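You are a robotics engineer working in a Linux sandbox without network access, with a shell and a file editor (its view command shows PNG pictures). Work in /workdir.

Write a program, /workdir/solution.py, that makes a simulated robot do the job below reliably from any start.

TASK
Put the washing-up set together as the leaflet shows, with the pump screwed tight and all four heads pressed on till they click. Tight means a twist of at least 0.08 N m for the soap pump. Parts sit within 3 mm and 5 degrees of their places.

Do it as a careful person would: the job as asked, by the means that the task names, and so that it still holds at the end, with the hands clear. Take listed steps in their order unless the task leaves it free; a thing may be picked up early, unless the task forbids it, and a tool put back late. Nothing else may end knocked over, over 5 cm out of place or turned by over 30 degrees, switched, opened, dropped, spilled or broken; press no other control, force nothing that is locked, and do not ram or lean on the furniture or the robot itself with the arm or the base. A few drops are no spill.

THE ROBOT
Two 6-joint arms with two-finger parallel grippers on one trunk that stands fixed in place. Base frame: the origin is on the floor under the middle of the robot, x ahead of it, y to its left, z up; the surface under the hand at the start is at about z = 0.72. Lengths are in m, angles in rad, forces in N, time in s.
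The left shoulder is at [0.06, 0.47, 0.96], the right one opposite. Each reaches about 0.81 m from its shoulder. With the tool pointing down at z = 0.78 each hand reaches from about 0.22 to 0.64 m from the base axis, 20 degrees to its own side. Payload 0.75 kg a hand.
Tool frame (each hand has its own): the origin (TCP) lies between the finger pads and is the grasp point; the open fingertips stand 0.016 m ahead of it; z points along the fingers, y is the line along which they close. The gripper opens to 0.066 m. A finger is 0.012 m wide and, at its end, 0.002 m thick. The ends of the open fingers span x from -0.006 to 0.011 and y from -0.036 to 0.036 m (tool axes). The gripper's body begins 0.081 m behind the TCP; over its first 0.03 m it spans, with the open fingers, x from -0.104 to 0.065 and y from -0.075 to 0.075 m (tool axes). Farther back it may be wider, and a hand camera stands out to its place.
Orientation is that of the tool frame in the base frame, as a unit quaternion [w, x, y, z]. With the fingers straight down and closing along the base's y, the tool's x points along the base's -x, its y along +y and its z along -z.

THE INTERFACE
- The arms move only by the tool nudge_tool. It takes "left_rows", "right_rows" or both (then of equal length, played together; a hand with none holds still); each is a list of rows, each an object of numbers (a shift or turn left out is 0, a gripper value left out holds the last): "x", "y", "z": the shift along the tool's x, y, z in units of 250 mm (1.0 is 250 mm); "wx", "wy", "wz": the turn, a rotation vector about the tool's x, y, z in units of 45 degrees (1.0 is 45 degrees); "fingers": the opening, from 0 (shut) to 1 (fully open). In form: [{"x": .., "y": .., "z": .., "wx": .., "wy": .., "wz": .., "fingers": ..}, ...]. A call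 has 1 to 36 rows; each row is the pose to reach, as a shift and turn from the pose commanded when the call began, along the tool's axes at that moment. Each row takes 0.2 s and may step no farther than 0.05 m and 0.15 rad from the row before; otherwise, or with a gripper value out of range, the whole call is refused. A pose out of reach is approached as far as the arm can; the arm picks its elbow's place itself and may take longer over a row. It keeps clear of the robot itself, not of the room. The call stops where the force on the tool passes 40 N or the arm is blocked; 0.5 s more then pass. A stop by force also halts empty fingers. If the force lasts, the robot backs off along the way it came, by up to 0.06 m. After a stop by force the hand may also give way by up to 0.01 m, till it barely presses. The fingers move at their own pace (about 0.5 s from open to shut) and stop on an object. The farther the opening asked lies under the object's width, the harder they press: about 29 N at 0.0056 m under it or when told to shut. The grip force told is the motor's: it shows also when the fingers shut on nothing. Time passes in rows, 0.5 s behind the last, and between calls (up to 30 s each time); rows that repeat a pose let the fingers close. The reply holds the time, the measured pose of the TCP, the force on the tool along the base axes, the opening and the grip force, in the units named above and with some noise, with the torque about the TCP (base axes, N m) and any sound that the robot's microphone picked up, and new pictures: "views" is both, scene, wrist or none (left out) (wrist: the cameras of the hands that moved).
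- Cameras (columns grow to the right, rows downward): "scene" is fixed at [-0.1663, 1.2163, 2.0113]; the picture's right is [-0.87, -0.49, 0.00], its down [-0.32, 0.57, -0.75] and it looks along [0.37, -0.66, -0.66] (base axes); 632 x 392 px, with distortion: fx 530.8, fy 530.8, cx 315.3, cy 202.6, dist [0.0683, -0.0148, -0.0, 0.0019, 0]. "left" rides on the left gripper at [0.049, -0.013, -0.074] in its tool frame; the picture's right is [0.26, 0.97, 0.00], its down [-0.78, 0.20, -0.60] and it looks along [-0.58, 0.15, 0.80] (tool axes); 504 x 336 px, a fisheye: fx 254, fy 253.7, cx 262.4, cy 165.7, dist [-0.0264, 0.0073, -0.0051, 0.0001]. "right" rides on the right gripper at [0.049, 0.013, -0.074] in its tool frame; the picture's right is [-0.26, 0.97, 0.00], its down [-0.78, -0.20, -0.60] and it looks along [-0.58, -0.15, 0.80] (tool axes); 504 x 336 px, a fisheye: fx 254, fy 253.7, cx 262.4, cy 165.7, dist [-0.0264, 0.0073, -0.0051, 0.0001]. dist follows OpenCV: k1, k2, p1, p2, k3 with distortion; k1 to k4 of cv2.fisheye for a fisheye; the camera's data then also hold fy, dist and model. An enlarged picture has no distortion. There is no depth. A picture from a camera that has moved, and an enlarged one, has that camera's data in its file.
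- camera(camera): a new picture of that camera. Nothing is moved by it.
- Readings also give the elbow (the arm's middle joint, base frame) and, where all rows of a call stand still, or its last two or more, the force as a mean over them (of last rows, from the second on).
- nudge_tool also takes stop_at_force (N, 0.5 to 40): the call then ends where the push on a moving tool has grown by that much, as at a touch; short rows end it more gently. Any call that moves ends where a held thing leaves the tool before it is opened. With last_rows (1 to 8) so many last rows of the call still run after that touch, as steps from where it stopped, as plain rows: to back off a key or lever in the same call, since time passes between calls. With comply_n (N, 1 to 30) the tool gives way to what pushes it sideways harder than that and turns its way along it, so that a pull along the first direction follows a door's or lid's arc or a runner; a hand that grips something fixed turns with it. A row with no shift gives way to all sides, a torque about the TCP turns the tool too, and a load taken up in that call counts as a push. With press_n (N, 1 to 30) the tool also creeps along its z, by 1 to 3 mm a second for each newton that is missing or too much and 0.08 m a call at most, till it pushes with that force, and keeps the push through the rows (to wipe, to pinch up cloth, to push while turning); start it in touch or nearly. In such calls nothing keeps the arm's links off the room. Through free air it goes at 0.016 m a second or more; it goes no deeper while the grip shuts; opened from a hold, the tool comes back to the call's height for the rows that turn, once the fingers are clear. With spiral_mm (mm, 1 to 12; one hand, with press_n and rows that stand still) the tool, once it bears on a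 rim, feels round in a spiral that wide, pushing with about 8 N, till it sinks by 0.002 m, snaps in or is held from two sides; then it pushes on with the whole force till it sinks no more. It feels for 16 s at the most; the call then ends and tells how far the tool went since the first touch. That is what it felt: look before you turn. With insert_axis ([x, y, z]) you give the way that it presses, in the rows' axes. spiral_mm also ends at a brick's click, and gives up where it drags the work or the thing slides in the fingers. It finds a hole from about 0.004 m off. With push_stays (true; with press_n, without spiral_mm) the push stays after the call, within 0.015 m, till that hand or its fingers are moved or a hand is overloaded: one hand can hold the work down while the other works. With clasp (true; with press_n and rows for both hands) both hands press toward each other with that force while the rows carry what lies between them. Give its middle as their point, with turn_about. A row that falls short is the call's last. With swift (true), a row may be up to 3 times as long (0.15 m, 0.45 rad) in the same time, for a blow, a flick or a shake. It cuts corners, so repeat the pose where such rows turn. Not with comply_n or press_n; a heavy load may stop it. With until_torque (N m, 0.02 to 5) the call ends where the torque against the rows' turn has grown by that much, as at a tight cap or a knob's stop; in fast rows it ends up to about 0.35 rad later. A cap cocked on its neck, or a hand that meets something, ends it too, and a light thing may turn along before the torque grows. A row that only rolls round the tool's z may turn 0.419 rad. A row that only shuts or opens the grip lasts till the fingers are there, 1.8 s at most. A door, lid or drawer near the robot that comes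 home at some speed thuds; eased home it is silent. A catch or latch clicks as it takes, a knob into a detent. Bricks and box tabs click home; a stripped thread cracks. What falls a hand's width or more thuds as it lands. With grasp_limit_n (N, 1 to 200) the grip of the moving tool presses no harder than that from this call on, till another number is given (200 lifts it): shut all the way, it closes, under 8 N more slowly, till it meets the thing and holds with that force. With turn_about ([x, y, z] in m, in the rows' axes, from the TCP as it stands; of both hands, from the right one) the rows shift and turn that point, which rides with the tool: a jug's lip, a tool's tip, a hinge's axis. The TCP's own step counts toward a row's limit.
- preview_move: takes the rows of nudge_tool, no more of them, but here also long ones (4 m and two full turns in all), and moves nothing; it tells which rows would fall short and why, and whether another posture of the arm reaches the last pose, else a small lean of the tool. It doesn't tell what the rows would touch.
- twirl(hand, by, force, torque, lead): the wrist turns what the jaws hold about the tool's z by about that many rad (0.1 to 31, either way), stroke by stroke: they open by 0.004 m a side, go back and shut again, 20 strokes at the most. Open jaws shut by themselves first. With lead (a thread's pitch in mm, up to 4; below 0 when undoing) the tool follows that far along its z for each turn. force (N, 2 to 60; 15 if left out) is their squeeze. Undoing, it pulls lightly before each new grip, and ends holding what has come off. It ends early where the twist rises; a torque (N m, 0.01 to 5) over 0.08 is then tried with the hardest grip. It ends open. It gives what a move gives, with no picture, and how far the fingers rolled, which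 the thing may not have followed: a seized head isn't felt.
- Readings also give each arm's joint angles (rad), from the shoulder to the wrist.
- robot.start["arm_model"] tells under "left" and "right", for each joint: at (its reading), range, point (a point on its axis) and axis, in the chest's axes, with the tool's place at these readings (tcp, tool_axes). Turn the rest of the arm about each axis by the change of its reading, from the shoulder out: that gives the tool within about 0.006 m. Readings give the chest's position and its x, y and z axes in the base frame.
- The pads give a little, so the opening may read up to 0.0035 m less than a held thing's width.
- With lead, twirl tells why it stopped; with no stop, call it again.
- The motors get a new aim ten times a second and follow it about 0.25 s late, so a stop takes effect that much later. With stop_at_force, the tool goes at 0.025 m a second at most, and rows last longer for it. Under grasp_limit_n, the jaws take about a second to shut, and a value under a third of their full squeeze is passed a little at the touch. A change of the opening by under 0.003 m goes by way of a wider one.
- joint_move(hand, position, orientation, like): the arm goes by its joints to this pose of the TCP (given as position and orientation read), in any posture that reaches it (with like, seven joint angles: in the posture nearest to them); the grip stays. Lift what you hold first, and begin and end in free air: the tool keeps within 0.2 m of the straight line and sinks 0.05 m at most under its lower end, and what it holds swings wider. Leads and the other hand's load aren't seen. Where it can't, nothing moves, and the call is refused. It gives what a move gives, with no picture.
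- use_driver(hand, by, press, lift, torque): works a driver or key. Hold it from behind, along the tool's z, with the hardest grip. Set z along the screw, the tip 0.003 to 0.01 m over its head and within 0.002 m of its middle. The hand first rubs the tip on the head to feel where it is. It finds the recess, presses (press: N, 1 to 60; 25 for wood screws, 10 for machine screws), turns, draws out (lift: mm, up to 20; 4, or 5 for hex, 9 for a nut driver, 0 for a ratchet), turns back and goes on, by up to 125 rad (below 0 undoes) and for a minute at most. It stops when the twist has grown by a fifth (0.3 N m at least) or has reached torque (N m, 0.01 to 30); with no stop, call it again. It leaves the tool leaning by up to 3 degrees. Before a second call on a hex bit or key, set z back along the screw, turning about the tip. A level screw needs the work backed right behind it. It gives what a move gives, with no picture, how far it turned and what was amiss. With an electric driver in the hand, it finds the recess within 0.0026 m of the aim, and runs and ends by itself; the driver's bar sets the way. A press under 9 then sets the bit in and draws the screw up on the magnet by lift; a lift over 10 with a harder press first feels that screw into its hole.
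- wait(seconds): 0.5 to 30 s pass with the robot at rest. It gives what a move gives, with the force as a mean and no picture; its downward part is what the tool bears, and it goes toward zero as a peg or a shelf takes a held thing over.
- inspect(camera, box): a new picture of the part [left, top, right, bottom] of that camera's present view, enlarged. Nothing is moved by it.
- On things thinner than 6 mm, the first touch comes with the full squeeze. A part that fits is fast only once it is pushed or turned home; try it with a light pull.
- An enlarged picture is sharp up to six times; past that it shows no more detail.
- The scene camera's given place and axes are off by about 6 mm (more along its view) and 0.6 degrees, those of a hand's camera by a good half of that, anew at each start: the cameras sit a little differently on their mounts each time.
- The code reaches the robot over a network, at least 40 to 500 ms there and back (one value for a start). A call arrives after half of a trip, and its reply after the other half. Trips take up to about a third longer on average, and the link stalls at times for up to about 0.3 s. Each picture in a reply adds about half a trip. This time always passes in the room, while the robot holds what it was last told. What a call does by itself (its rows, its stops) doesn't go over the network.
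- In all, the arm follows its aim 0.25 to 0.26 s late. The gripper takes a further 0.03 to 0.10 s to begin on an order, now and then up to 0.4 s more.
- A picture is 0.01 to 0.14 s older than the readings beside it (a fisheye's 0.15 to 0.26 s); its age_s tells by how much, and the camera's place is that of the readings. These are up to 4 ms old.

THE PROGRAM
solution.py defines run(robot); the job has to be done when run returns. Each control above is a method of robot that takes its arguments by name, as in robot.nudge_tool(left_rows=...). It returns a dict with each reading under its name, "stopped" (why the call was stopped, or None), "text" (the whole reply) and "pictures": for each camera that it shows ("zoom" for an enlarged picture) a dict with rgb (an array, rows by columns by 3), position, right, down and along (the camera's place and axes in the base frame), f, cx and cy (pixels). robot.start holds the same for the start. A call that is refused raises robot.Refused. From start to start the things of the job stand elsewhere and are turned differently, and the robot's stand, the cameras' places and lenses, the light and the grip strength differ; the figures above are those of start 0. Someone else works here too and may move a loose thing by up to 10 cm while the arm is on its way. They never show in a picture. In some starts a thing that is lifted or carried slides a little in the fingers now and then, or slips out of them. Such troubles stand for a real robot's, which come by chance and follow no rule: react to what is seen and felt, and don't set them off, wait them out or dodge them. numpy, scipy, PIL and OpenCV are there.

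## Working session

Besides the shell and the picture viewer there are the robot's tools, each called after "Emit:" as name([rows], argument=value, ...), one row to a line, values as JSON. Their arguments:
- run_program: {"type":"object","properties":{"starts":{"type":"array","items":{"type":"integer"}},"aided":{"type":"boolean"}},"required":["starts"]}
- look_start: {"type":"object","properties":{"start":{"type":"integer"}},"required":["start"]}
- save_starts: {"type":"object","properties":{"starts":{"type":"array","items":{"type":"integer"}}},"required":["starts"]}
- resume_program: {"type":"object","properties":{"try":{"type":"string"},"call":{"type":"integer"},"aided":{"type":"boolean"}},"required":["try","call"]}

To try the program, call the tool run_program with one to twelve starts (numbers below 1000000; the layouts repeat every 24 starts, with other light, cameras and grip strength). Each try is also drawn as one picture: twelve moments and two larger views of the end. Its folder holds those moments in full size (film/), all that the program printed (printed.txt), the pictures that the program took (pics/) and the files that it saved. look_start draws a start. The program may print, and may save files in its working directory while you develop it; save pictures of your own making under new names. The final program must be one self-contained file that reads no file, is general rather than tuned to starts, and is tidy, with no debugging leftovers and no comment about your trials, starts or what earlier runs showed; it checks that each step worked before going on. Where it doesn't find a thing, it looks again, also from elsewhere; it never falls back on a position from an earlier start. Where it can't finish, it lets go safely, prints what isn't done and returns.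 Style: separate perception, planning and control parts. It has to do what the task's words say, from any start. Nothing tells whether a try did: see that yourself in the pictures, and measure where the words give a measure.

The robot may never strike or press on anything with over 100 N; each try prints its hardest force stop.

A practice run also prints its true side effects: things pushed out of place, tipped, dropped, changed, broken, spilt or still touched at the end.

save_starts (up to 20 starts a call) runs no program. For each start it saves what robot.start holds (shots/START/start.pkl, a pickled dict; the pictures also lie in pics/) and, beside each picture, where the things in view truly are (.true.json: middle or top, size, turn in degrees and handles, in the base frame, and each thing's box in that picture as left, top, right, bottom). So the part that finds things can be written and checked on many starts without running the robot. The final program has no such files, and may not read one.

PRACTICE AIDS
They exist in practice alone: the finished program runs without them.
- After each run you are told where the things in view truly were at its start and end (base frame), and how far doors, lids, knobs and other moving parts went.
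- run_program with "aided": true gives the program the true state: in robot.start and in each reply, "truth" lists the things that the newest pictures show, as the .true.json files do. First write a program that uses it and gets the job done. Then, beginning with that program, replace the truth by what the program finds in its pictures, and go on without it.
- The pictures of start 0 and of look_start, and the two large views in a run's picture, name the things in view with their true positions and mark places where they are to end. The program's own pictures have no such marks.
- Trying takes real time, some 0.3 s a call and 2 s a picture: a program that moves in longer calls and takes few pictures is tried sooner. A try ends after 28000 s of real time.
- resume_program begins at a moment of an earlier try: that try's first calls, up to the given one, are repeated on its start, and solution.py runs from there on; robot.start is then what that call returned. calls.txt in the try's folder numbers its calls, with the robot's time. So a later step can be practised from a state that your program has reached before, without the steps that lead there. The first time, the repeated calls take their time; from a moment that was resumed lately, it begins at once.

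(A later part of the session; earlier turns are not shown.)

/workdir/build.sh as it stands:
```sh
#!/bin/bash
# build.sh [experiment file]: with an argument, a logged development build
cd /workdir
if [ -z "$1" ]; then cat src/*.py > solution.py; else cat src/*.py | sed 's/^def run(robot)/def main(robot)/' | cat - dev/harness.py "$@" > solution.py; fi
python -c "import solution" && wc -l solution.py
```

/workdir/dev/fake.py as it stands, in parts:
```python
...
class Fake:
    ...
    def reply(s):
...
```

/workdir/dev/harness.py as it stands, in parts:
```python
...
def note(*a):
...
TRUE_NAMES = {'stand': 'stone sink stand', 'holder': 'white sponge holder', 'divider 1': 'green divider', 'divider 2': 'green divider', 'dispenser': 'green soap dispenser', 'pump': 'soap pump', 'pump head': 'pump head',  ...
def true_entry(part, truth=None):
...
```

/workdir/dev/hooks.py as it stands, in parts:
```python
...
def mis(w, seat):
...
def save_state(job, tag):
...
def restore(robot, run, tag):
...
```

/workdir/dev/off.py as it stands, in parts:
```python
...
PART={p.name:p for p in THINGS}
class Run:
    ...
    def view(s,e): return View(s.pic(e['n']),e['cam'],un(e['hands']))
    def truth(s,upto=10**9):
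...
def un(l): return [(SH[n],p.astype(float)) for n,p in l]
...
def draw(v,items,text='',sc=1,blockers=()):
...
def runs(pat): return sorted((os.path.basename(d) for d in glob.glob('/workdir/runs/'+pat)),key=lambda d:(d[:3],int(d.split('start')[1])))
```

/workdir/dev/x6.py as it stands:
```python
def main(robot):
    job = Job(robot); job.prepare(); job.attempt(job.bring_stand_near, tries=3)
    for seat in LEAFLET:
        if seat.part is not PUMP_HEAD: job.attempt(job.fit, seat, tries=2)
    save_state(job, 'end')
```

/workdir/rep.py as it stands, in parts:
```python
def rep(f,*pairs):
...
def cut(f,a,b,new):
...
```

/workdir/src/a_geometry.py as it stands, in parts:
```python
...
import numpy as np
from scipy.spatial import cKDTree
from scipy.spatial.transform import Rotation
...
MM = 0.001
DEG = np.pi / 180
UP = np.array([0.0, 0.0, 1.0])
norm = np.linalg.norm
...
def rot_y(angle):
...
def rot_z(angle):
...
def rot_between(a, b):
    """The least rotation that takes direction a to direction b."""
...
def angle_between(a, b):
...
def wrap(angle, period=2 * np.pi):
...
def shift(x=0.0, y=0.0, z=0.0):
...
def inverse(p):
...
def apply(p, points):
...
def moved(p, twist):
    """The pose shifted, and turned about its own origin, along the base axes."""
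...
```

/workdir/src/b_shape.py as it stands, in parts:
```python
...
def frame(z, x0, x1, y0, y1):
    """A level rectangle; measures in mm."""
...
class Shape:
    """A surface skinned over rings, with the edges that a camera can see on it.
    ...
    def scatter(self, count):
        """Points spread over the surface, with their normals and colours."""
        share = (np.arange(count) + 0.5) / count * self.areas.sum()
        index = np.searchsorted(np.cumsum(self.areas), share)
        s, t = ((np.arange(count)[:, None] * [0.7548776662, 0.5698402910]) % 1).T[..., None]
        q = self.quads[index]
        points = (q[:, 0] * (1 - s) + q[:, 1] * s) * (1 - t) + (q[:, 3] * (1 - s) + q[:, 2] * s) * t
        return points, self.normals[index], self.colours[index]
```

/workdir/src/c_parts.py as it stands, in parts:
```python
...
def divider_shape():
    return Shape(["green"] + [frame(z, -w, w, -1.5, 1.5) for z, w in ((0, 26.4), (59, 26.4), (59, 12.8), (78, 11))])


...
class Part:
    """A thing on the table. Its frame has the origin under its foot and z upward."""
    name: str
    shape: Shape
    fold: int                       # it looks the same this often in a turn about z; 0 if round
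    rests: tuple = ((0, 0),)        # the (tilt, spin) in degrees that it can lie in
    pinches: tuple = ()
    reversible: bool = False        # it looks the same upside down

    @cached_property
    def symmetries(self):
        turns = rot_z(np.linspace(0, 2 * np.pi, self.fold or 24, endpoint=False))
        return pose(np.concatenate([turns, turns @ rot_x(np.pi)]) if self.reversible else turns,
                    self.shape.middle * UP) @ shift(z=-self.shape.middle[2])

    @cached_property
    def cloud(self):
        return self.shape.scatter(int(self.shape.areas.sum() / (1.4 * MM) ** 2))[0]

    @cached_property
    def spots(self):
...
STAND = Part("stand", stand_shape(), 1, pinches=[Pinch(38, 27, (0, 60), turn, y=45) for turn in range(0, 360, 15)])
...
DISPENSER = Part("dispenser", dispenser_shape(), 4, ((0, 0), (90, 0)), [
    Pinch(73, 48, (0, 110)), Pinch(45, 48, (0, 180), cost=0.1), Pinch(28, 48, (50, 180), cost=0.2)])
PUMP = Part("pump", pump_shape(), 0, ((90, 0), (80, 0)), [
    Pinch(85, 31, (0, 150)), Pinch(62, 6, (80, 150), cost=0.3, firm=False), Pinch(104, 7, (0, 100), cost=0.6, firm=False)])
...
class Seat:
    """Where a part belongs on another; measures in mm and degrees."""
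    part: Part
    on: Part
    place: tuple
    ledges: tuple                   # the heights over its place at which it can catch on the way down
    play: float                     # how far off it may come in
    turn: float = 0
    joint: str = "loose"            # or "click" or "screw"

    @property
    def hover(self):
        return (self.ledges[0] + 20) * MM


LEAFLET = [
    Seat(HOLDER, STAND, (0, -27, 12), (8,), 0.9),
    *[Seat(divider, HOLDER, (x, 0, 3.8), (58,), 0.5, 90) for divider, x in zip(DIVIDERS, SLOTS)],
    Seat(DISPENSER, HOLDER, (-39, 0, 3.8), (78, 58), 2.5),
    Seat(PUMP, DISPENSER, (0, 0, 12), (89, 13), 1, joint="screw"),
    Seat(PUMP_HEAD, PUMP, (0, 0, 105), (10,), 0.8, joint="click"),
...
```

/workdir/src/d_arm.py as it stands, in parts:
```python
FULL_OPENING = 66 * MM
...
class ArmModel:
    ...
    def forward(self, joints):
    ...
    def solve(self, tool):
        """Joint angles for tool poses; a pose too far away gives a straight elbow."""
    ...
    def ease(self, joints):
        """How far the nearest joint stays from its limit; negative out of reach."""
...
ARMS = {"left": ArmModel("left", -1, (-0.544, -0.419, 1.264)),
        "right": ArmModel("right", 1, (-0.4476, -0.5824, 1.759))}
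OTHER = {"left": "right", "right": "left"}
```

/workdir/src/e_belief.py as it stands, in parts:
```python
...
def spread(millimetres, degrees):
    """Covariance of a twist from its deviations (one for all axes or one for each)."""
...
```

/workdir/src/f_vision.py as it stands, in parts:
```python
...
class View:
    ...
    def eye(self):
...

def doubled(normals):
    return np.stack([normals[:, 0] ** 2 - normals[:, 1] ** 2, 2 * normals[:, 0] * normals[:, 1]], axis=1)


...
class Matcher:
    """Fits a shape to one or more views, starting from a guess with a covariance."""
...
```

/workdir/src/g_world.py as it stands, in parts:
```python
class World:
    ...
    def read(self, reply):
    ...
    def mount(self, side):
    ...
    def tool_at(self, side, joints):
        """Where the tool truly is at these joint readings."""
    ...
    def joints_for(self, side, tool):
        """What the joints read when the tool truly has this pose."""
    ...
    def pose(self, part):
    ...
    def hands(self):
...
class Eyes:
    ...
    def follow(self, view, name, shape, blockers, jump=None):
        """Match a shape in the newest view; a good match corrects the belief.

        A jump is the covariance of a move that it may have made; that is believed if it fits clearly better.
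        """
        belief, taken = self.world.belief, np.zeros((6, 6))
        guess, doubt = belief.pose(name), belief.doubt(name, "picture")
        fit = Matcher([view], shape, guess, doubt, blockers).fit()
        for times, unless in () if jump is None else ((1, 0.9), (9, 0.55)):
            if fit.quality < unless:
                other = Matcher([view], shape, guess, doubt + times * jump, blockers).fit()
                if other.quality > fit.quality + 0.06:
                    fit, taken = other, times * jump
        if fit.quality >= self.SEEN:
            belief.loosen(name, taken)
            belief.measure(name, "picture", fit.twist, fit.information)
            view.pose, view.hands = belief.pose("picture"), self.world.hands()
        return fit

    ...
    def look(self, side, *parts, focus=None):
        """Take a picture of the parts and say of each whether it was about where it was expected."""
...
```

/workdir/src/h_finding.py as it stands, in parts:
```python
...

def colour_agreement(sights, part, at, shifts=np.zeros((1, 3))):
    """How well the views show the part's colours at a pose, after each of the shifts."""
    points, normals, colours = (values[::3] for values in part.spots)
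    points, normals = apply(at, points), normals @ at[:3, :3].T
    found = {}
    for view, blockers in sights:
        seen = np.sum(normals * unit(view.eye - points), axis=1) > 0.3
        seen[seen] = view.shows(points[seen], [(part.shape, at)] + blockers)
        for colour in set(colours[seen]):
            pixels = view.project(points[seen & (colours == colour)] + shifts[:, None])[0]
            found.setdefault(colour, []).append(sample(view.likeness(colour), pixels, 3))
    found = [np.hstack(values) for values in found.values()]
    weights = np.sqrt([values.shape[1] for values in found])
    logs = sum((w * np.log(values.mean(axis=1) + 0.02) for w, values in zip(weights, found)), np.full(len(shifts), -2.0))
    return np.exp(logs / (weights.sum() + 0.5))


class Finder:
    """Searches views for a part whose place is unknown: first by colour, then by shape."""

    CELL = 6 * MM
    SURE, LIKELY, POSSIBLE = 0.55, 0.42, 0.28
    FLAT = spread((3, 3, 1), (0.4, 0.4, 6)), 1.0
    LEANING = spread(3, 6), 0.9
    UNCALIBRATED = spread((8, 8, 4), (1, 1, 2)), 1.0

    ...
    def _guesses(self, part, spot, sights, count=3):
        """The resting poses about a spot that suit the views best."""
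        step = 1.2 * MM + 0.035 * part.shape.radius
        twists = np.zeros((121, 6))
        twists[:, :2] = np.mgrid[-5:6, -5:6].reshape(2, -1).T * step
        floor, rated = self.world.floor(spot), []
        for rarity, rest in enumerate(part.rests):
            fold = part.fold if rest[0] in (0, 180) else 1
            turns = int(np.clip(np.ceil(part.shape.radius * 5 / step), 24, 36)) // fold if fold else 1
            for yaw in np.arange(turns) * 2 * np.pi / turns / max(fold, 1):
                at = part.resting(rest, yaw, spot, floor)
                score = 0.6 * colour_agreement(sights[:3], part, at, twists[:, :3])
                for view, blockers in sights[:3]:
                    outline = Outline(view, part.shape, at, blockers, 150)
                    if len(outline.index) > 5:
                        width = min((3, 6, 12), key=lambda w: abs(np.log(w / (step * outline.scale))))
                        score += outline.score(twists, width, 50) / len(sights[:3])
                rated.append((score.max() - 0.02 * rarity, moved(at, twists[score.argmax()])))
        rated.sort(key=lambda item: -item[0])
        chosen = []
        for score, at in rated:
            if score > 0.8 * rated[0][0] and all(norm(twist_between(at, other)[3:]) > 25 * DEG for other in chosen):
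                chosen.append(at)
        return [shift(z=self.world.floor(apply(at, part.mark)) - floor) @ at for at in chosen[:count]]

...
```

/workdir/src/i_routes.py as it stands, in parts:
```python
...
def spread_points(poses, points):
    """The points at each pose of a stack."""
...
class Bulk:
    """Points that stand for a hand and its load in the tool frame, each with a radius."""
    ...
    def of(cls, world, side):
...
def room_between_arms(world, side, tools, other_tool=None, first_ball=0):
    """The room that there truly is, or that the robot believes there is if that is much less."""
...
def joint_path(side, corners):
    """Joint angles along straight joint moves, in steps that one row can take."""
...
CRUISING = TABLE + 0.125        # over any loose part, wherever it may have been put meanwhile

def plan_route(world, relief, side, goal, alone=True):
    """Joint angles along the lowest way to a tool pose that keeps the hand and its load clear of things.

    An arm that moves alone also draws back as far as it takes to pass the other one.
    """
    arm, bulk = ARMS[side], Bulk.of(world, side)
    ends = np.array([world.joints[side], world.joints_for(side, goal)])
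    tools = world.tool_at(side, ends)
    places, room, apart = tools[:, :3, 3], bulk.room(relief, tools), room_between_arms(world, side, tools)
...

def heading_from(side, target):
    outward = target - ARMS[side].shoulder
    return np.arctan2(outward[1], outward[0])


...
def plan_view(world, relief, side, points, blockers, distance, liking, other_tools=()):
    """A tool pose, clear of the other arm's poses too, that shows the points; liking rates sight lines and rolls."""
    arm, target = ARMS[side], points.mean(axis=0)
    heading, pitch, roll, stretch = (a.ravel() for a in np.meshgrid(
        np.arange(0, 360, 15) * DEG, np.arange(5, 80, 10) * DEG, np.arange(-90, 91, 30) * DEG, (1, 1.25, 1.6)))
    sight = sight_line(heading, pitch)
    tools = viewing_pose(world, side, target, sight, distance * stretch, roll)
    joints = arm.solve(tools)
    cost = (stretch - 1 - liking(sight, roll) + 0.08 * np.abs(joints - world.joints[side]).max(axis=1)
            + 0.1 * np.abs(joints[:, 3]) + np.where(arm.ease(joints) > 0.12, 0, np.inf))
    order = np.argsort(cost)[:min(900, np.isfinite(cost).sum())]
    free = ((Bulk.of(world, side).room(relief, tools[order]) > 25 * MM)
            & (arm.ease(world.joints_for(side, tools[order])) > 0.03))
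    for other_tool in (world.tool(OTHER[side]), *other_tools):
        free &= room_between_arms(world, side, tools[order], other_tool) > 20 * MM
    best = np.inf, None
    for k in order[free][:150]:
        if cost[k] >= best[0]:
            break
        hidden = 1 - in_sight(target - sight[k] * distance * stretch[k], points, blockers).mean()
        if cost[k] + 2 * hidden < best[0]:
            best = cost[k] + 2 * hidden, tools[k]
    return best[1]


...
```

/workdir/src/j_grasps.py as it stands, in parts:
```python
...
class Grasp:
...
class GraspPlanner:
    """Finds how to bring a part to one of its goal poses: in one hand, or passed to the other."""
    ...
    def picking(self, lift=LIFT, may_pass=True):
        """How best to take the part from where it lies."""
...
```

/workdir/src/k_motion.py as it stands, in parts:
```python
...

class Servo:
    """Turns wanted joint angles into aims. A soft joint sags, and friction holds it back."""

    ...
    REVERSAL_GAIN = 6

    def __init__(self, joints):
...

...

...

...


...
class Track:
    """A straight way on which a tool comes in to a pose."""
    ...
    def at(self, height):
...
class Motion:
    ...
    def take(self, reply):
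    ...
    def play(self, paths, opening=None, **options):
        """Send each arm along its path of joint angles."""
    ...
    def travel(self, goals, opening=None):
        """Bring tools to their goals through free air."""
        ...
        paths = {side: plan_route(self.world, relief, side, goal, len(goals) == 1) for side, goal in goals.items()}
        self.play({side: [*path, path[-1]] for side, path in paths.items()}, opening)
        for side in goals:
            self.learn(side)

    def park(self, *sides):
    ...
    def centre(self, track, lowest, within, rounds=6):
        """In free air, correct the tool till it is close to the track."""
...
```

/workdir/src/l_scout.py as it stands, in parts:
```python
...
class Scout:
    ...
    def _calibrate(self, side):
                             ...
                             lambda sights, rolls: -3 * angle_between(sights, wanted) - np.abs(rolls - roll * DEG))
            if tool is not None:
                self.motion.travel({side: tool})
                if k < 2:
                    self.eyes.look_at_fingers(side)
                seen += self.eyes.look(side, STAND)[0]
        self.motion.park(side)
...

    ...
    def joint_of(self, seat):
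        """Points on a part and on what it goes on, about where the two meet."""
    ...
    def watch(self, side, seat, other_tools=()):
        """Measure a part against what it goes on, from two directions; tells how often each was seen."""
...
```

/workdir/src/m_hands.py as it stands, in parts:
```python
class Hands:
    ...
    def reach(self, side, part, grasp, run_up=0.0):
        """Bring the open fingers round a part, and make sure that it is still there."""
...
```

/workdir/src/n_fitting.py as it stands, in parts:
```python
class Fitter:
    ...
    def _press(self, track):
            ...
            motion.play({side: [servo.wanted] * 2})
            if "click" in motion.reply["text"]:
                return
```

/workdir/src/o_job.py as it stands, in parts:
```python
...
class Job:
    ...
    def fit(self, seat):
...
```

View /workdir/tmp/a.png

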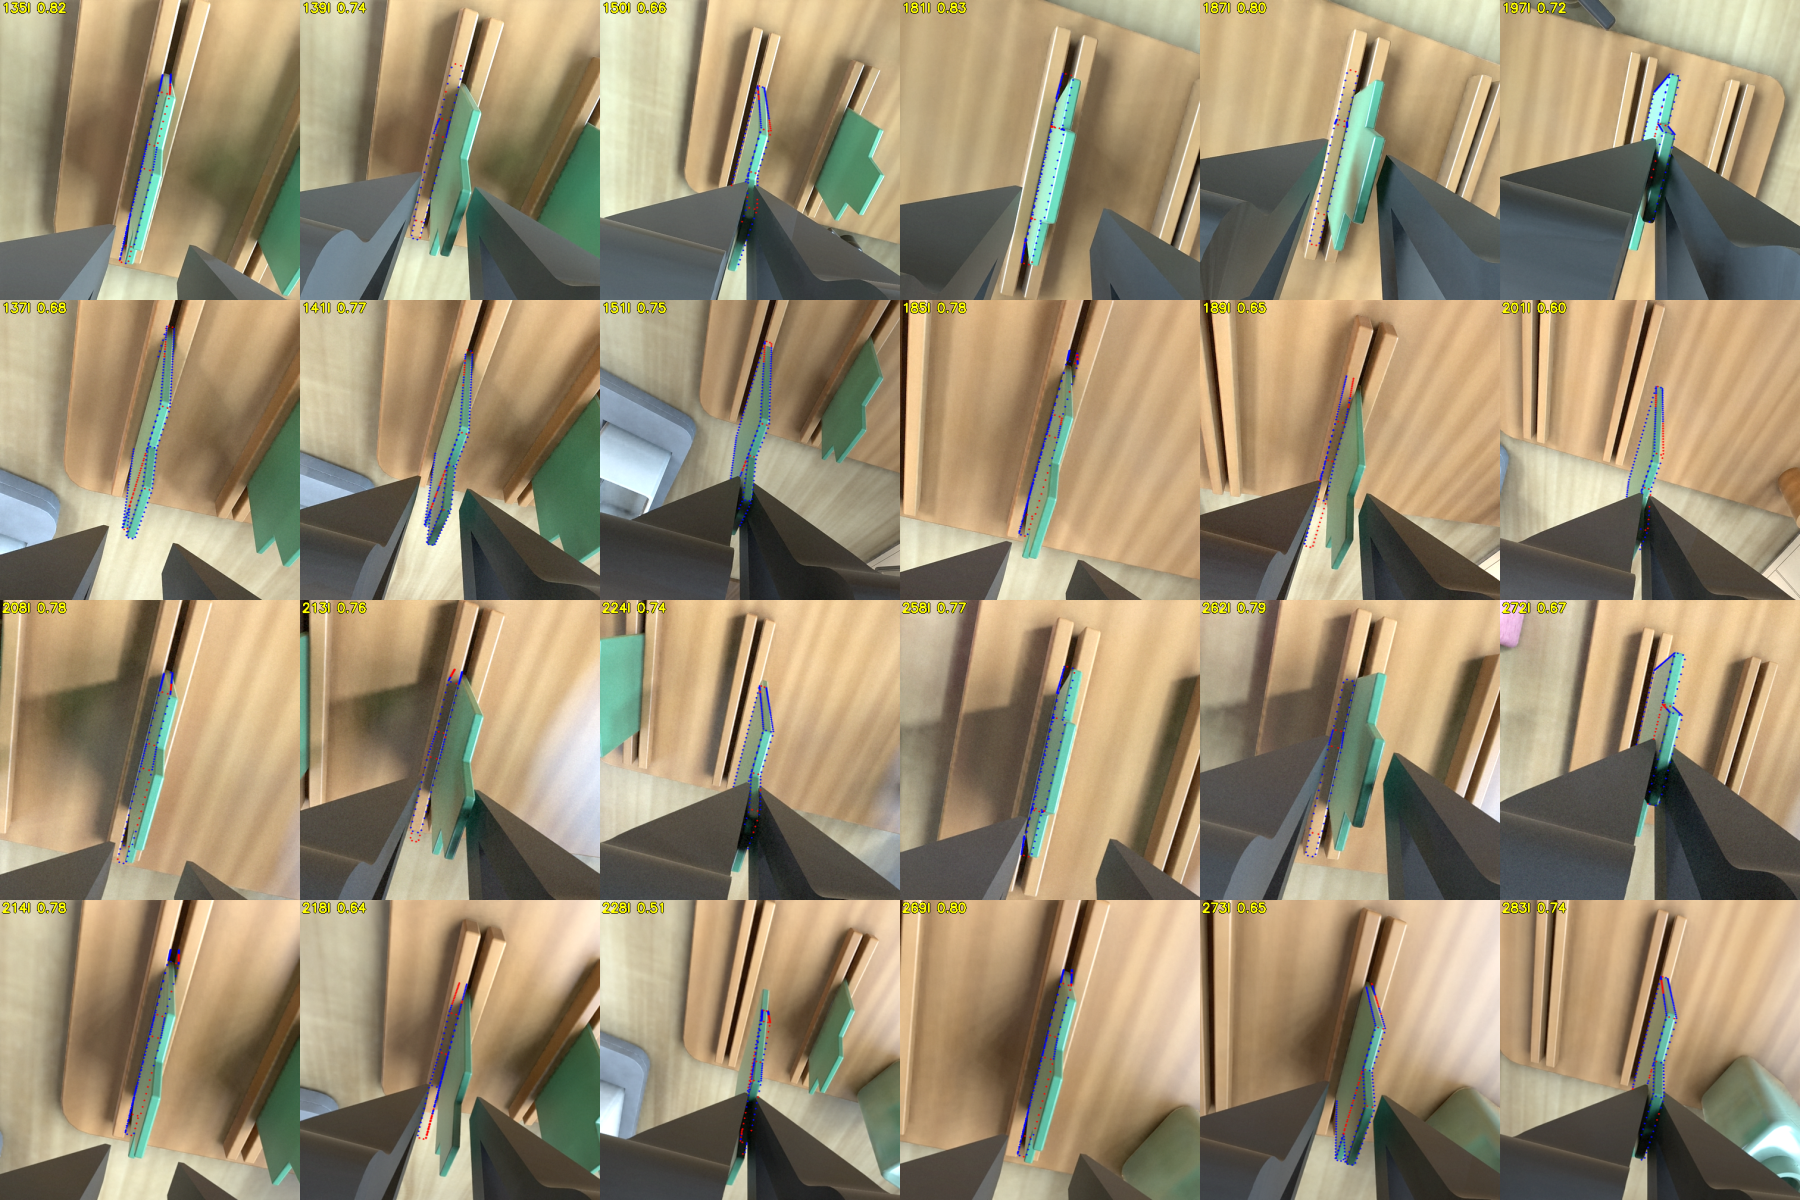

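```bash
cd /workdir; python - <<'E'
from rep import *
rep('c','''    return Shape(["green"] + [frame(z, -w, w, -1.5, 1.5) for z, w in ((0, 26.4), (59, 26.4), (59, 12.8), (78, 11))])
''','''    half = [(26.4, 0), (26.4, 59), (12.8, 59), (11, 78)]
    outline = half + [(-x, z) for x, z in reversed(half)]
    return Shape(["green"] + [np.array([(x, y, z) for x, z in outline]) * MM for y in (1.5, -1.5)])
''','''    @cached_property
    def spots(self):
        return self.shape.scatter(400)
''','''    @property
    def spots(self):
        return self.shape.spots
''')
rep('b','''        return points, self.normals[index], self.colours[index]

''','''        return points, self.normals[index], self.colours[index]

    @cached_property
    def spots(self):
        return self.scatter(400)
''')
s=open('src/h_finding.py').read()
i=s.index('def colour_agreement');j=s.index('class Finder')
fn=s[i:j].replace('(sights, part, at,','(sights, shape, at,').replace("the part's colours","a shape's colours").replace('part.spots','shape.spots').replace('part.shape','shape')
s=s[:i]+s[j:]
s=s.replace('colour_agreement(sights[:3], part,','colour_agreement(sights[:3], part.shape,').replace('colour_agreement(sights, part,','colour_agreement(sights, part.shape,')
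open('src/h_finding.py','w').write(s)
rep('f','def doubled(normals):',fn+'def doubled(normals):')
rep('g','''                if other.quality > fit.quality + 0.06:
''','''                colours = [colour_agreement([(view, blockers)], shape, found.pose)[0] for found in (fit, other)]
                if other.quality > fit.quality + 0.06 and colours[1] > 0.85 * colours[0]:
''')
E
tail -c 200 src/b_shape.py | cat -A | tail -5; head -5 src/c_parts.py | cat -A
cat > dev/q4.py <<'E'
exec(open('/workdir/dev/off.py').read())
ims=[]
for rn in runs('020_*')+runs('019_*'):
    R=Run(rn)
    for name in ('divider 1','divider 2'):
        F=[e for e in R.fits if e['name']==name][:4]
        for e in F[1:2]:
            v=R.view(e);B=un(e['blockers']);sh=PART[name].shape
            fs=[Matcher([v],sh,e['guess'],e['cov']+k*spread(2,3),B).fit() for k in (0,1)]
            for f in fs: ims.append(draw(v,[(sh,f.pose)],'%d q%.2f c%.2f'%(e['n'],f.quality,colour_agreement([(v,B)],sh,f.pose)[0]),1,B))
ims=ims[:24]
rows=[np.hstack([cv2.resize(i,(280,280),interpolation=cv2.INTER_AREA) for i in ims[k:k+6]]) for k in range(0,len(ims)//6*6,6)]
cv2.imwrite('/workdir/tmp/a.png',np.vstack(rows))
E
python dev/q4.py
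cat > dev/tm.py <<'E'
"true misfits at the end of aided runs"
exec(open('/workdir/dev/off.py').read())
for rn in runs(sys.argv[1]):
    T=Run(rn).truth();st=true_entry(STAND,T);S=pose(rot_z(st['yaw']*DEG),st['centre']);print(rn,st)
    for seat in LEAFLET:
        for t in T.get(TRUE_NAMES[seat.part.name],[]):
            l=apply(inverse(S),t['centre'])/MM
            if norm(l[:2])<100: print('  ',seat.part.name,l[:2].round(1),t['centre'][2],'yaw',round(wrap(t['yaw']-st['yaw'],360),1),'tilt',t.get('tilt'),t['size'])
E
python dev/tm.py '020_start[02]'
```

```text
$
    @cached_property$
    def spots(self):$
        return self.scatter(400)$
$
$
$
TABLE = 0.72$
BOARD_THICKNESS = 9 * MM$
SOCKETS = {"teal": (-65, 45), "orange": (0, 45), "purple": (65, 45)}$
020_start0 {'name': 'stone sink stand', 'centre': [0.345, 0.028, 0.748], 'size': [0.2, 0.14, 0.055], 'yaw': 117.0, 'tilt': 0, 'foot_top_z': [0.72, 0.775]}
   holder [ -0.7 -27.7] 0.763 yaw 1.0 tilt 0 [0.136, 0.06, 0.062]
   divider 1 [-11.8 -27.6] 0.775 yaw -89.0 tilt 0 [0.053, 0.003, 0.078]
   divider 1 [ 26.6 -27. ] 0.775 yaw 91.0 tilt 0 [0.053, 0.003, 0.078]
   divider 2 [-11.8 -27.6] 0.775 yaw -89.0 tilt 0 [0.053, 0.003, 0.078]
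   divider 2 [ 26.6 -27. ] 0.775 yaw 91.0 tilt 0 [0.053, 0.003, 0.078]
   dispenser [-38.2 -28.8] 0.786 yaw -180.0 tilt 0 [0.048, 0.048, 0.101]
   pump [-38.2 -28.8] 0.816 yaw -29.0 tilt 0 [0.031, 0.031, 0.115]
   blue block [ 45.4 -27.6] 0.778 yaw -180.0 tilt 0 [0.029, 0.046, 0.085]
   pink block [  7.4 -27.3] 0.778 yaw 1.0 tilt 0 [0.029, 0.046, 0.085]
   teal handle [-65.   44.3] 0.795 yaw -160.0 tilt 0 [0.018, 0.018, 0.111]
   orange handle [-0.1 46.1] 0.795 yaw 167.0 tilt 0 [0.018, 0.018, 0.111]
   purple handle [64.7 45.6] 0.795 yaw -180.0 tilt 0 [0.018, 0.018, 0.111]
   teal head [-65.   44.3] 0.875 yaw -54.0 tilt 0 [0.036, 0.036, 0.07]
   orange head [-0.1 46.1] 0.865 yaw 151.0 tilt 0 [0.046, 0.046, 0.051]
   purple head [64.7 45.6] 0.873 yaw 32.0 tilt 0 [0.038, 0.038, 0.066]
020_start2 {'name': 'stone sink stand', 'centre': [0.32, -0.026, 0.748], 'size': [0.2, 0.14, 0.055], 'yaw': 75.0, 'tilt': 0, 'foot_top_z': [0.72, 0.775]}
   holder [ -0.7 -28.2] 0.763 yaw 0.0 tilt 0 [0.136, 0.06, 0.062]
   divider 1 [-12.1 -28.1] 0.775 yaw -90.0 tilt 0 [0.053, 0.003, 0.078]
   divider 1 [ 27.4 -28.9] 0.775 yaw -90.0 tilt 0 [0.053, 0.003, 0.078]
   divider 2 [-12.1 -28.1] 0.775 yaw -90.0 tilt 0 [0.053, 0.003, 0.078]
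   divider 2 [ 27.4 -28.9] 0.775 yaw -90.0 tilt 0 [0.053, 0.003, 0.078]
   dispenser [-39.1 -28.1] 0.786 yaw -90.0 tilt 0 [0.048, 0.048, 0.101]
   pump [-39.1 -28.1] 0.816 yaw 46.0 tilt 0 [0.031, 0.031, 0.115]
   blue block [ 46.1 -29.1] 0.778 yaw 0.0 tilt 0 [0.029, 0.046, 0.085]
   pink block [  4.6 -28.8] 0.778 yaw -1.0 tilt 0 [0.029, 0.046, 0.085]
   teal handle [-64.5  43.8] 0.796 yaw -111.0 tilt 0 [0.018, 0.018, 0.111]
   orange handle [ 0.2 45.6] 0.796 yaw -114.0 tilt 0 [0.018, 0.018, 0.111]
   purple handle [64.5 45.2] 0.796 yaw -96.0 tilt 0 [0.018, 0.018, 0.111]
   teal head [-58.5  44.4] 0.917 yaw -48.0 tilt 2 [0.036, 0.036, 0.07]
```

View /workdir/tmp/a.png

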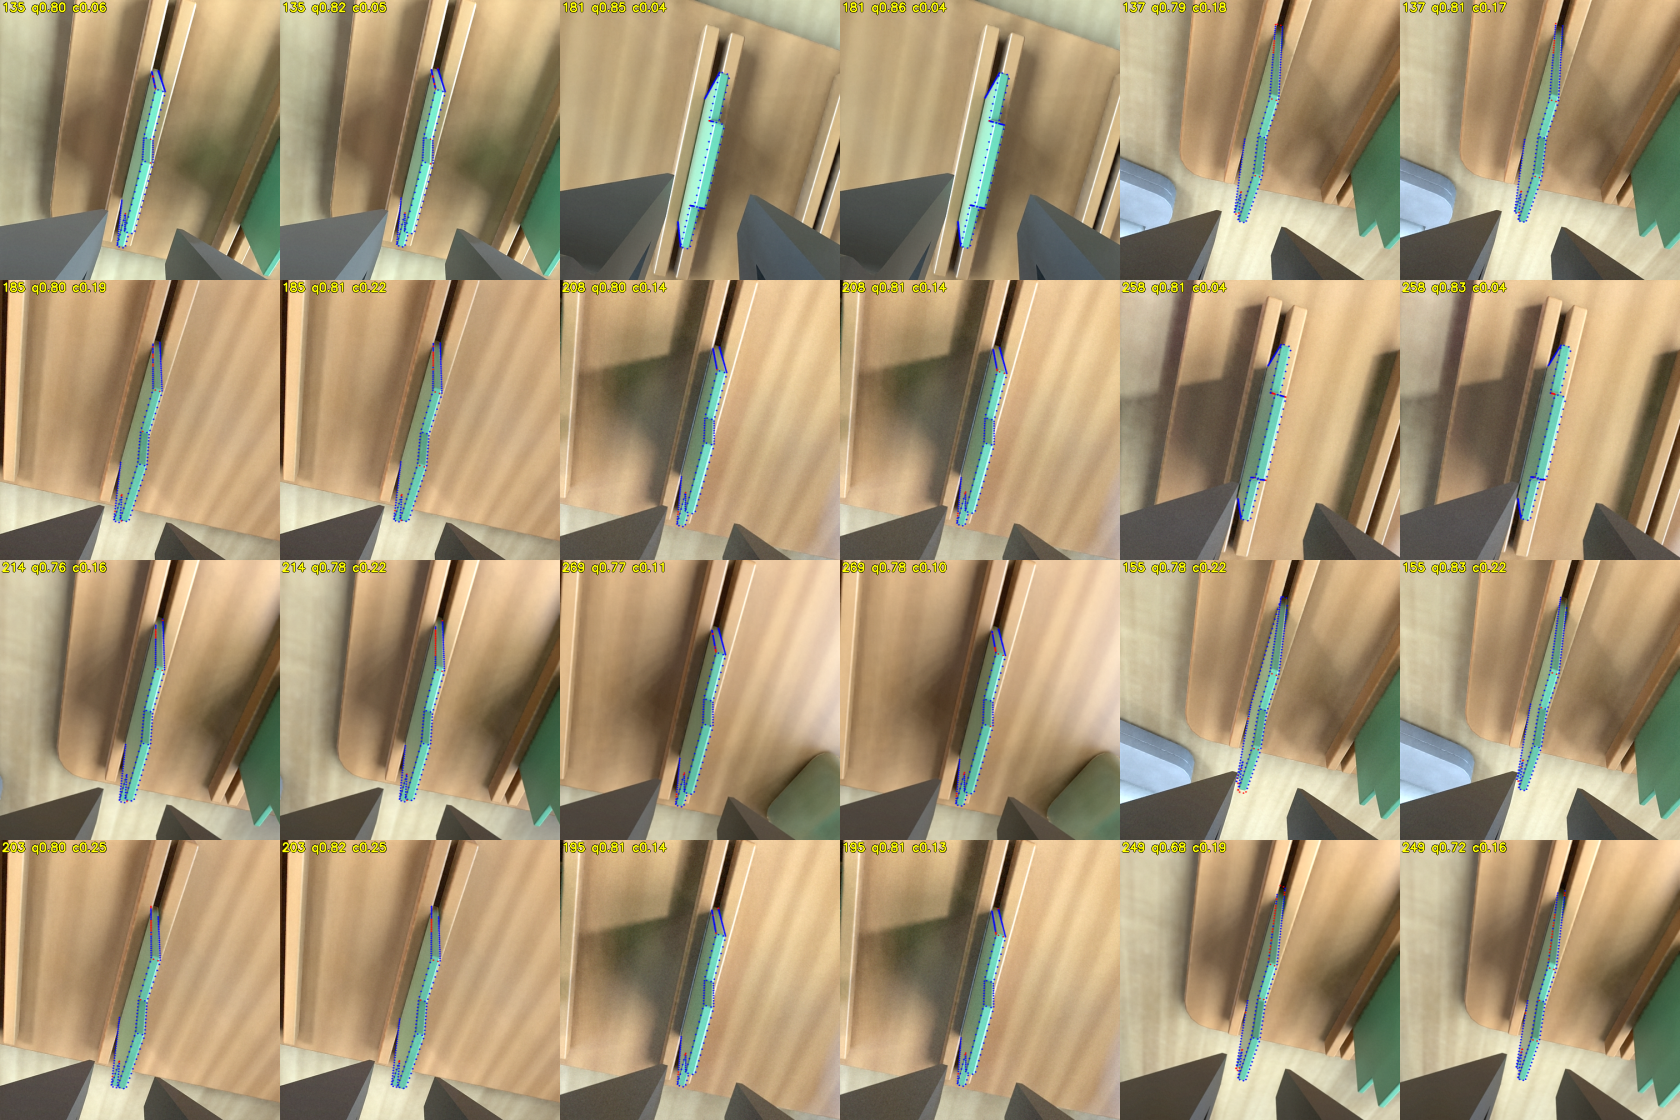

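```bash
cd /workdir; python - <<'E'
from rep import *
s=open('src/b_shape.py').read().rstrip('\n')+'\n';open('src/b_shape.py','w').write(s)
cut('i','def plan_route(','def heading_from','''def stops_near(world, side, joints, level):
    """Postures that lead away from one: raised over a level, backed off, or swung away from the other arm."""
    arm, tool, stops = ARMS[side], world.tool_at(side, joints), []
    backed = [world.joints_for(side, tool @ shift(z=-back)) for back in (0.05, 0.1)]
    swung = [joints - swing * np.eye(6)[0] for swing in (0.15, 0.35, 0.6)]
    for start in (joints, *backed, *swung):
        place = world.tool_at(side, start)[:3, 3]
        heights = level + np.array((0, 0.025, 0.05, 0.08, 0.12, 0.16, 0.22) if start is joints else (0.05, 0.14))
        rises = np.clip((heights - place[2]) / norm((place - arm.shoulder)[:2]), 0, 0.7)
        stops += [start - rise * np.eye(6)[1] for rise in np.unique([0, *rises])]
    return [stop for stop in stops[1:] if arm.ease(stop) >= min(arm.ease(joints), 0.03) - 1e-9]


def plan_route(world, relief, side, goal, alone=True):
    """Joint angles along the shortest way to a tool pose that keeps the hand and its load clear of things.

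    An arm that moves alone also keeps clear of the other one. Gives None if there is no such way.
    """
    bulk = Bulk.of(world, side)
    ends = np.array([world.joints[side], world.joints_for(side, goal)])
    tools = world.tool_at(side, ends)
    places, room, apart = tools[:, :3, 3], bulk.room(relief, tools), room_between_arms(world, side, tools)
    stops = np.array([*ends, ARMS[side].PARKED, *(s for end in ends for s in stops_near(world, side, end, places[:, 2].max()))])

    @lru_cache(None)
    def spare_room(a, b):
        way = world.tool_at(side, np.linspace(stops[a], stops[b], 2 + int(np.abs(stops[b] - stops[a]).max() / 0.04)))
        easing = 0.25 * norm(way[:, None, :3, 3] - places, axis=2) - 3 * MM
        spare = (bulk.room(relief, way) - np.minimum((room + easing).min(axis=1), 28 * MM)).min()
        midway = norm(way[:, None, :2, 3] - places[:, :2], axis=2).min(axis=1) > 0.06
        spare = spread_points(way[midway], bulk.points)[..., 2].min(initial=CRUISING + spare) - CRUISING
        if alone:
            spare = (room_between_arms(world, side, way) - np.minimum((apart + easing).min(axis=1), 20 * MM)).min(initial=spare)
        return spare

    for squeeze in np.array([0.01, 7, 14]) * MM:
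        lengths = norm((stops[:, None] - stops) * [1, 1, 0.8, 0.4, 0.4, 0.3], axis=2) + 0.1
        while True:
            distances, onward = dijkstra(lengths, indices=1, return_predecessors=True)
            if np.isinf(distances[0]):
                break
            route = [0]
            while route[-1] != 1 and spare_room(*sorted((route[-1], onward[route[-1]]))) > -squeeze:
                route.append(onward[route[-1]])
            if route[-1] == 1:
                return joint_path(side, list(stops[route]))
            lengths[route[-1], onward[route[-1]]] = lengths[onward[route[-1]], route[-1]] = 0
    return None


''')
rep('a','from scipy.spatial import cKDTree','from scipy.sparse.csgraph import dijkstra\nfrom scipy.spatial import cKDTree')
rep('k','''class Servo:''','''class NoWay(Trouble):
    """No free way to a pose was found; nothing has moved."""


class Servo:''','''        self.play({side: [*path, path[-1]] for side, path in paths.items()}, opening)
''','''        if any(path is None for path in paths.values()):
            raise NoWay("an arm has no free way to where it should go")
        self.play({side: [*path, path[-1]] for side, path in paths.items()}, opening)
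''')
rep('l','''            if tool is not None:
                self.motion.travel({side: tool}, FULL_OPENING)
                earlier.append(target - world.belief.pose(ARMS[side].camera)[:3, 3])
                yield
''','''            if self._go(side, tool):
                earlier.append(target - world.belief.pose(ARMS[side].camera)[:3, 3])
                yield

    def _go(self, side, tool):
        """Bring a camera to a viewpoint, if there is one and a way to it."""
        if tool is None:
            return False
        try:
            self.motion.travel({side: tool}, FULL_OPENING)
        except NoWay:
            return False
        return True
''','''            if tool is not None:
                self.motion.travel({side: tool})
                if k < 2:''','''            if self._go(side, tool):
                if k < 2:''')
rep('n','if "click" in motion.reply["text"]:','if "snap" in motion.reply["text"] or "click" in motion.reply["text"]:')
E
cat >> dev/hooks.py <<'E'
_plan_route = plan_route
def plan_route(*a):
    t = time.process_time(); r = _plan_route(*a); t = time.process_time() - t
    if r is None or t > 1 or len(r) > 40: note('ROUTE', a[2], None if r is None else len(r), t)
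    return r
E
for l in 2 3; do (export LAY=$l; mkdir -p tmp/f$l; ./build.sh dev/hooks.py dev/fakex.py dev/x6.py >/dev/null && python dev/fake.py $LAY; grep "ROUTE\|TROUBLE" tmp/notes.txt | cut -c1-100); done
```

```text
calls 828 real 91 in calls 0 cpu 113
[117] ROUTE right 24 1.62
[166] ROUTE right 31 3.46
[221] ROUTE right 29 1.94
[367] ROUTE left 33 2.36
[421] ROUTE right None 3.55
[421] TROUBLE an arm has no free way to where it should go
[421] ROUTE right 29 3.27
[481] ROUTE right 28 3.07
[557] ROUTE left 37 2.87
[601] ROUTE left 34 2.75
[643] ROUTE left 32 2.95
[685] ROUTE left None 3.85
[685] TROUBLE an arm has no free way to where it should go
[685] ROUTE left 26 1.43
[754] ROUTE right None 4.02
[754] TROUBLE an arm has no free way to where it should go
[754] ROUTE right 25 1.56
[802] ROUTE left 30 3.73
calls 813 real 82 in calls 0 cpu 106
[162] ROUTE right 31 2.52
[209] ROUTE right None 3.02
[209] TROUBLE an arm has no free way to where it should go
[260] ROUTE right 25 1.23
[306] ROUTE right 30 2.61
[436] ROUTE left None 1.87
[436] TROUBLE an arm has no free way to where it should go
[436] ROUTE left None 2.57
[436] TROUBLE an arm has no free way to where it should go
[499] ROUTE left 30 2.86
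[568] ROUTE left 30 1.31
[691] ROUTE left 31 3.15
[737] ROUTE left 29 3.16
[787] ROUTE left None 3.82
[787] TROUBLE an arm has no free way to where it should go
[787] ROUTE left 31 3.08
```

```bash
cd /workdir; python - <<'E'
from rep import *
rep('i','''        free &= room_between_arms(world, side, tools[order], other_tool) > 20 * MM
''','''        free &= room_between_arms(world, side, tools[order], other_tool) > 20 * MM
    for swing in (0.08, 0.16, 0.26, 0.4):
        free &= room_between_arms(world, side, arm.forward(joints[order] - swing * np.eye(6)[0])) > 20 * MM
''')
E
cat >> dev/hooks.py <<'E'
_plan_view = plan_view
def plan_view(world, relief, side, points, *a):
    r = _plan_view(world, relief, side, points, *a)
    if r is None: note('VIEW none')
    elif world.held:
        t = points.mean(axis=0); d = t - (r @ world.mount(side))[:3, 3]
        note('  view', side[0], 'head', round(wrap(np.arctan2(d[1], d[0]) - heading_from(side, t)) / DEG), 'pitch', round(angle_between(d, -UP) / DEG), 'd', norm(d), 'room', round(room_between_arms(world, side, r) / MM), ARMS[side].solve(r))
    return r
E
for l in 2; do (export LAY=$l; ./build.sh dev/hooks.py dev/fakex.py dev/x6.py >/dev/null && python dev/fake.py $LAY; grep "ROUTE\|TROUBLE\|view" tmp/notes.txt | cut -c1-120); done
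```

```text
calls 824 real 50 in calls 0 cpu 71
[115]   view r head 48 pitch 55 d 0.28 room 44 [ 0.41  0.62  1.52  0.83  1.37 -1.07]
[117]   view r head -42 pitch 65 d 0.35 room 134 [ 1.78  0.26  2.07 -0.98  1.03  1.92]
[117] ROUTE right 29 1.61
[164]   view r head 49 pitch 65 d 0.22 room 27 [ 0.4   0.7   1.52  0.99  1.4  -1.2 ]
[166]   view r head -26 pitch 55 d 0.35 room 60 [ 1.56 -0.14  2.17 -0.71  0.95  0.99]
[219]   view r head 63 pitch 65 d 0.22 room 38 [ 0.46  1.08  0.83  0.96  1.78 -0.81]
[221]   view r head -27 pitch 65 d 0.28 room 54 [ 1.4   0.07  2.33 -1.43  0.51  2.1 ]
[221] ROUTE right 41 0.51
[262]   view r head 50 pitch 55 d 0.28 room 56 [ 0.33  0.47  1.57  0.79  1.5  -1.02]
[264]   view r head -25 pitch 45 d 0.28 room 35 [ 1.28 -0.02  1.99 -0.44  0.92  0.56]
[366]   view l head -42 pitch 65 d 0.22 room 35 [0.54 0.87 1.49 1.54 1.4  0.  ]
[368]   view l head 33 pitch 55 d 0.28 room 46 [ 1.37  0.16  1.94 -0.74  0.49  1.77]
[418]   view r head 63 pitch 55 d 0.22 room 36 [0.44 1.02 0.98 1.12 1.71 0.18]
[420]   view r head -27 pitch 65 d 0.28 room 57 [ 1.39  0.06  2.26 -1.31  0.52  1.95]
[478]   view r head 49 pitch 65 d 0.22 room 32 [ 0.38  0.76  1.43  1.11  1.54 -0.71]
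[480]   view r head -26 pitch 65 d 0.27 room 50 [ 1.4  -0.06  2.34 -1.24  0.54  1.88]
[554]   view l head -51 pitch 55 d 0.22 room 33 [0.65 0.85 1.44 1.33 1.4  0.25]
[556]   view l head 39 pitch 65 d 0.28 room 72 [ 1.68  0.26  2.1  -1.37  0.65  2.5 ]
[597]   view l head -55 pitch 55 d 0.22 room 21 [ 0.59  0.89  1.19  0.97  1.57 -0.47]
[599]   view l head 35 pitch 55 d 0.28 room 46 [ 1.49  0.07  2.22 -1.07  0.46  2.19]
[639]   view l head -59 pitch 65 d 0.22 room 23 [ 0.47  0.85  1.29  0.92  1.62 -1.06]
[641]   view l head 31 pitch 65 d 0.28 room 61 [ 1.6   0.02  2.4  -1.33  0.65  2.11]
[641] ROUTE left 39 1.08
[682]   view l head -50 pitch 75 d 0.22 room 37 [ 0.66  0.86  1.18  1.13  1.57 -1.09]
[684]   view l head 25 pitch 75 d 0.22 room 37 [ 1.43  0.2   2.33 -2.52  0.55 -2.8 ]
[684] ROUTE left 54 1.41
[711] ROUTE left 50 0.07
[747]   view r head 56 pitch 65 d 0.22 room 38 [0.43 0.76 1.64 1.34 1.63 0.16]
[749]   view r head -34 pitch 75 d 0.28 room 65 [ 1.8   0.05  2.35 -1.36  0.91  2.17]
[749] ROUTE right 42 1.29
[796]   view l head -60 pitch 55 d 0.22 room 29 [ 0.46  0.71  1.29  0.94  1.72 -0.39]
[798]   view l head 30 pitch 65 d 0.28 room 50 [ 1.6  -0.18  2.35 -1.05  0.74  1.75]
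```

```bash
cd /workdir; ls runs/020_start0 runs/020_start0/film | head -40; python -c "
import cv2,glob
f=sorted(glob.glob('runs/020_start0/film/*'))
ims=[cv2.imread(x) for x in (f[5],f[9])]
print([i.shape for i in ims])
import numpy as np
cv2.imwrite('tmp/a.png',np.hstack(ims))"
```

```text
runs/020_start0:
calls.txt
film
film.png
log.pkl
notes.txt
pics
printed.txt
solution.py

runs/020_start0/film:
00_0s.png
01_36s.png
02_80s.png
03_169s.png
04_238s.png
05_337s.png
06_464s.png
07_643s.png
08_841s.png
09_1038s.png
10_1216s.png
11_1397s.png
[(400, 640, 3), (400, 640, 3)]
```

View /workdir/tmp/a.png

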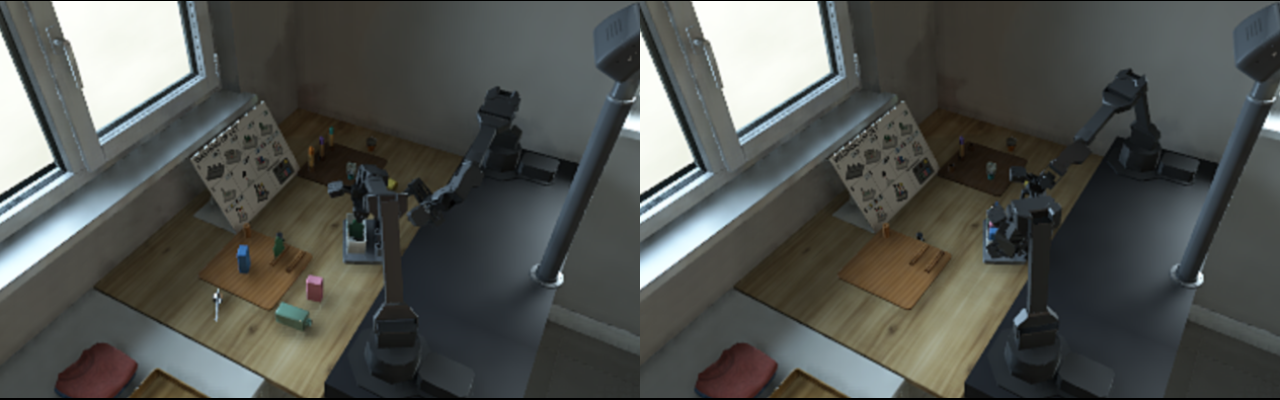

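```bash
cd /workdir; python - <<'E'
from rep import *
rep('i','''            + 0.1 * np.abs(joints[:, 3]) + np.where(arm.ease(joints) > 0.12, 0, np.inf))
''','''            + 0.1 * np.abs(joints[:, 3]) + np.maximum(joints[:, 0] - 1.25, 0) + np.maximum(0.6 - joints[:, 4], 0)
            + np.where(arm.ease(joints) > 0.12, 0, np.inf))
''')
E
grep "STATE" runs/020_start0/notes.txt | sed -n 6,8p; sed -n 374,377p runs/020_start0/calls.txt | cut -c1-100
cat > dev/x7.py <<'E'
def tell(job, tag):
    w = job.world; seat = LEAFLET[4]
    job.eyes.look(OTHER[SIDE], DISPENSER, PUMP, focus=job.scout.joint_of(seat))
    T = REC.truth
    note(tag, *mis(w, seat), [(T[k][0]['centre'], T[k][0]['yaw'], T[k][0]['tilt']) for k in ('soap pump', 'green soap dispenser')])
def main(robot):
    global SIDE
    job = restore(robot, '020_start0', 'blue block'); w, m = job.world, job.motion; seat = LEAFLET[4]
    m.park('left'); m.park('right')
    g = Grasp(shift(z=92 * MM) @ pose(rot_y(np.pi)) @ shift(z=-3 * MM), 31 * MM, 55 * MM, 0, True)
    step = GraspPlanner(w, PUMP, w.pose(PUMP), 0, True, lambda p: [g]).picking(0, False)
    SIDE = side = step.side
    grasp = g.at(inverse(w.pose(PUMP)) @ step.at @ g.hold)
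    job.hands.reach(side, PUMP, grasp)
    home = w.pose(PUMP) @ grasp.hold
    job.scout.watch(OTHER[side], seat, [home @ pose(rot_z(a)) for a in np.arange(8) * np.pi / 4])
    home = w.pose(PUMP) @ grasp.hold
    home = pose(rot_between(home[:3, 2], -UP) @ home[:3, :3], home[:3, 3])
    m.centre(Track(side, home, UP, np.array([0, 0, 10 * MM])), 0, 0.8 * MM)
    save_state(job, 'twirl'); tell(job, 'BEFORE')
    for k in range(5):
        m.take(robot.twirl(hand=side, by=4.0, force=15, torque=0.15, lead=3))
        note('TW', w.joints[side], w.tool(side)[:3, 3] / MM, w.openings[side] / MM, m.reply[side + '_wrist_force'], m.reply[side + '_moment'], m.reply['time_s'])
        tell(job, 'AFTER')
E
./build.sh dev/hooks.py dev/x7.py
```

```text
[288] STATE pump cpu 57 real 527
[375] STATE blue block cpu 67 real 680
[419] STATE pink block cpu 71 real 747
374 709.0 s inspect
375 709.8 s inspect
376 714.1 s nudge_tool
377 718.1 s nudge_tool
2548 solution.py
```

Emit:
resume_program(try="020_start0", call=375, aided=true)

```text
start 0: the program ran to its end; ended at 909 s after 31 calls; force stops 0; side effects: none; picture: runs/021_start0/film.png
truly, at the start (base frame, m): stone sink stand middle [0.373, 0.003, 0.748], turned 129.0 degrees; white sponge holder middle [0.66, 0.41, 0.76], turned 174.0 degrees; green divider middle [0.493, 0.225, 0.768], turned -90.0 degrees; green divider middle [0.552, 0.225, 0.768], turned -90.0 degrees; green soap dispenser middle [0.376, 0.419, 0.744], turned 6.0 degrees; pink sponge block middle [0.37, 0.311, 0.762], turned 104.0 degrees; blue scouring block middle [0.621, 0.326, 0.771], turned 25.0 degrees; teal tipped brush handle middle [0.695, -0.385, 0.784], turned -90.0 degrees; orange tipped brush handle middle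 [0.695, -0.225, 0.784], turned -90.0 degrees; purple tipped brush handle middle [0.695, -0.305, 0.784], turned -90.0 degrees; soap pump middle [0.562, 0.457, 0.736], turned 17.0 degrees; pump head middle [0.595, 0.152, 0.73], turned -121.0 degrees; teal bottle brush head middle [0.538, -0.256, 0.764], turned 35.0 degrees; orange pot brush head middle [0.556, -0.471, 0.745], turned 179.0 degrees; purple sponge head middle [0.395, -0.287, 0.739], turned 77.0 degrees; beech drying board middle [0.6, 0.295, 0.749], turned -90.0 degrees
truly, at the end (base frame, m): stone sink stand middle [0.345, 0.028, 0.748], turned 117.0 degrees; white sponge holder middle [0.369, 0.041, 0.763], turned 117.0 degrees; green divider middle [0.374, 0.031, 0.775], turned 27.0 degrees; green divider middle [0.357, 0.066, 0.775], turned -153.0 degrees; green soap dispenser middle [0.387, 0.007, 0.786], turned -71.0 degrees; pink sponge block middle [0.37, 0.311, 0.762], turned 104.0 degrees; blue scouring block middle [0.622, 0.325, 0.771], turned 25.0 degrees; teal tipped brush handle middle [0.695, -0.385, 0.784], turned -90.0 degrees; orange tipped brush handle middle [0.695, -0.225, 0.784], turned -90.0 degrees; purple tipped brush handle middle [0.695, -0.305, 0.784], turned -90.0 degrees; soap pump middle [0.387, 0.007, 0.813], turned 149.0 degrees; pump head middle [0.595, 0.152, 0.73], turned -121.0 degrees; teal bottle brush head middle [0.538, -0.256, 0.764], turned 35.0 degrees; orange pot brush head middle [0.556, -0.471, 0.745], turned 179.0 degrees; purple sponge head middle [0.395, -0.287, 0.739], turned 77.0 degrees; beech drying board middle [0.601, 0.294, 0.749], turned -90.0 degrees
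calls 406 real 498 in calls 115 cpu 5
```

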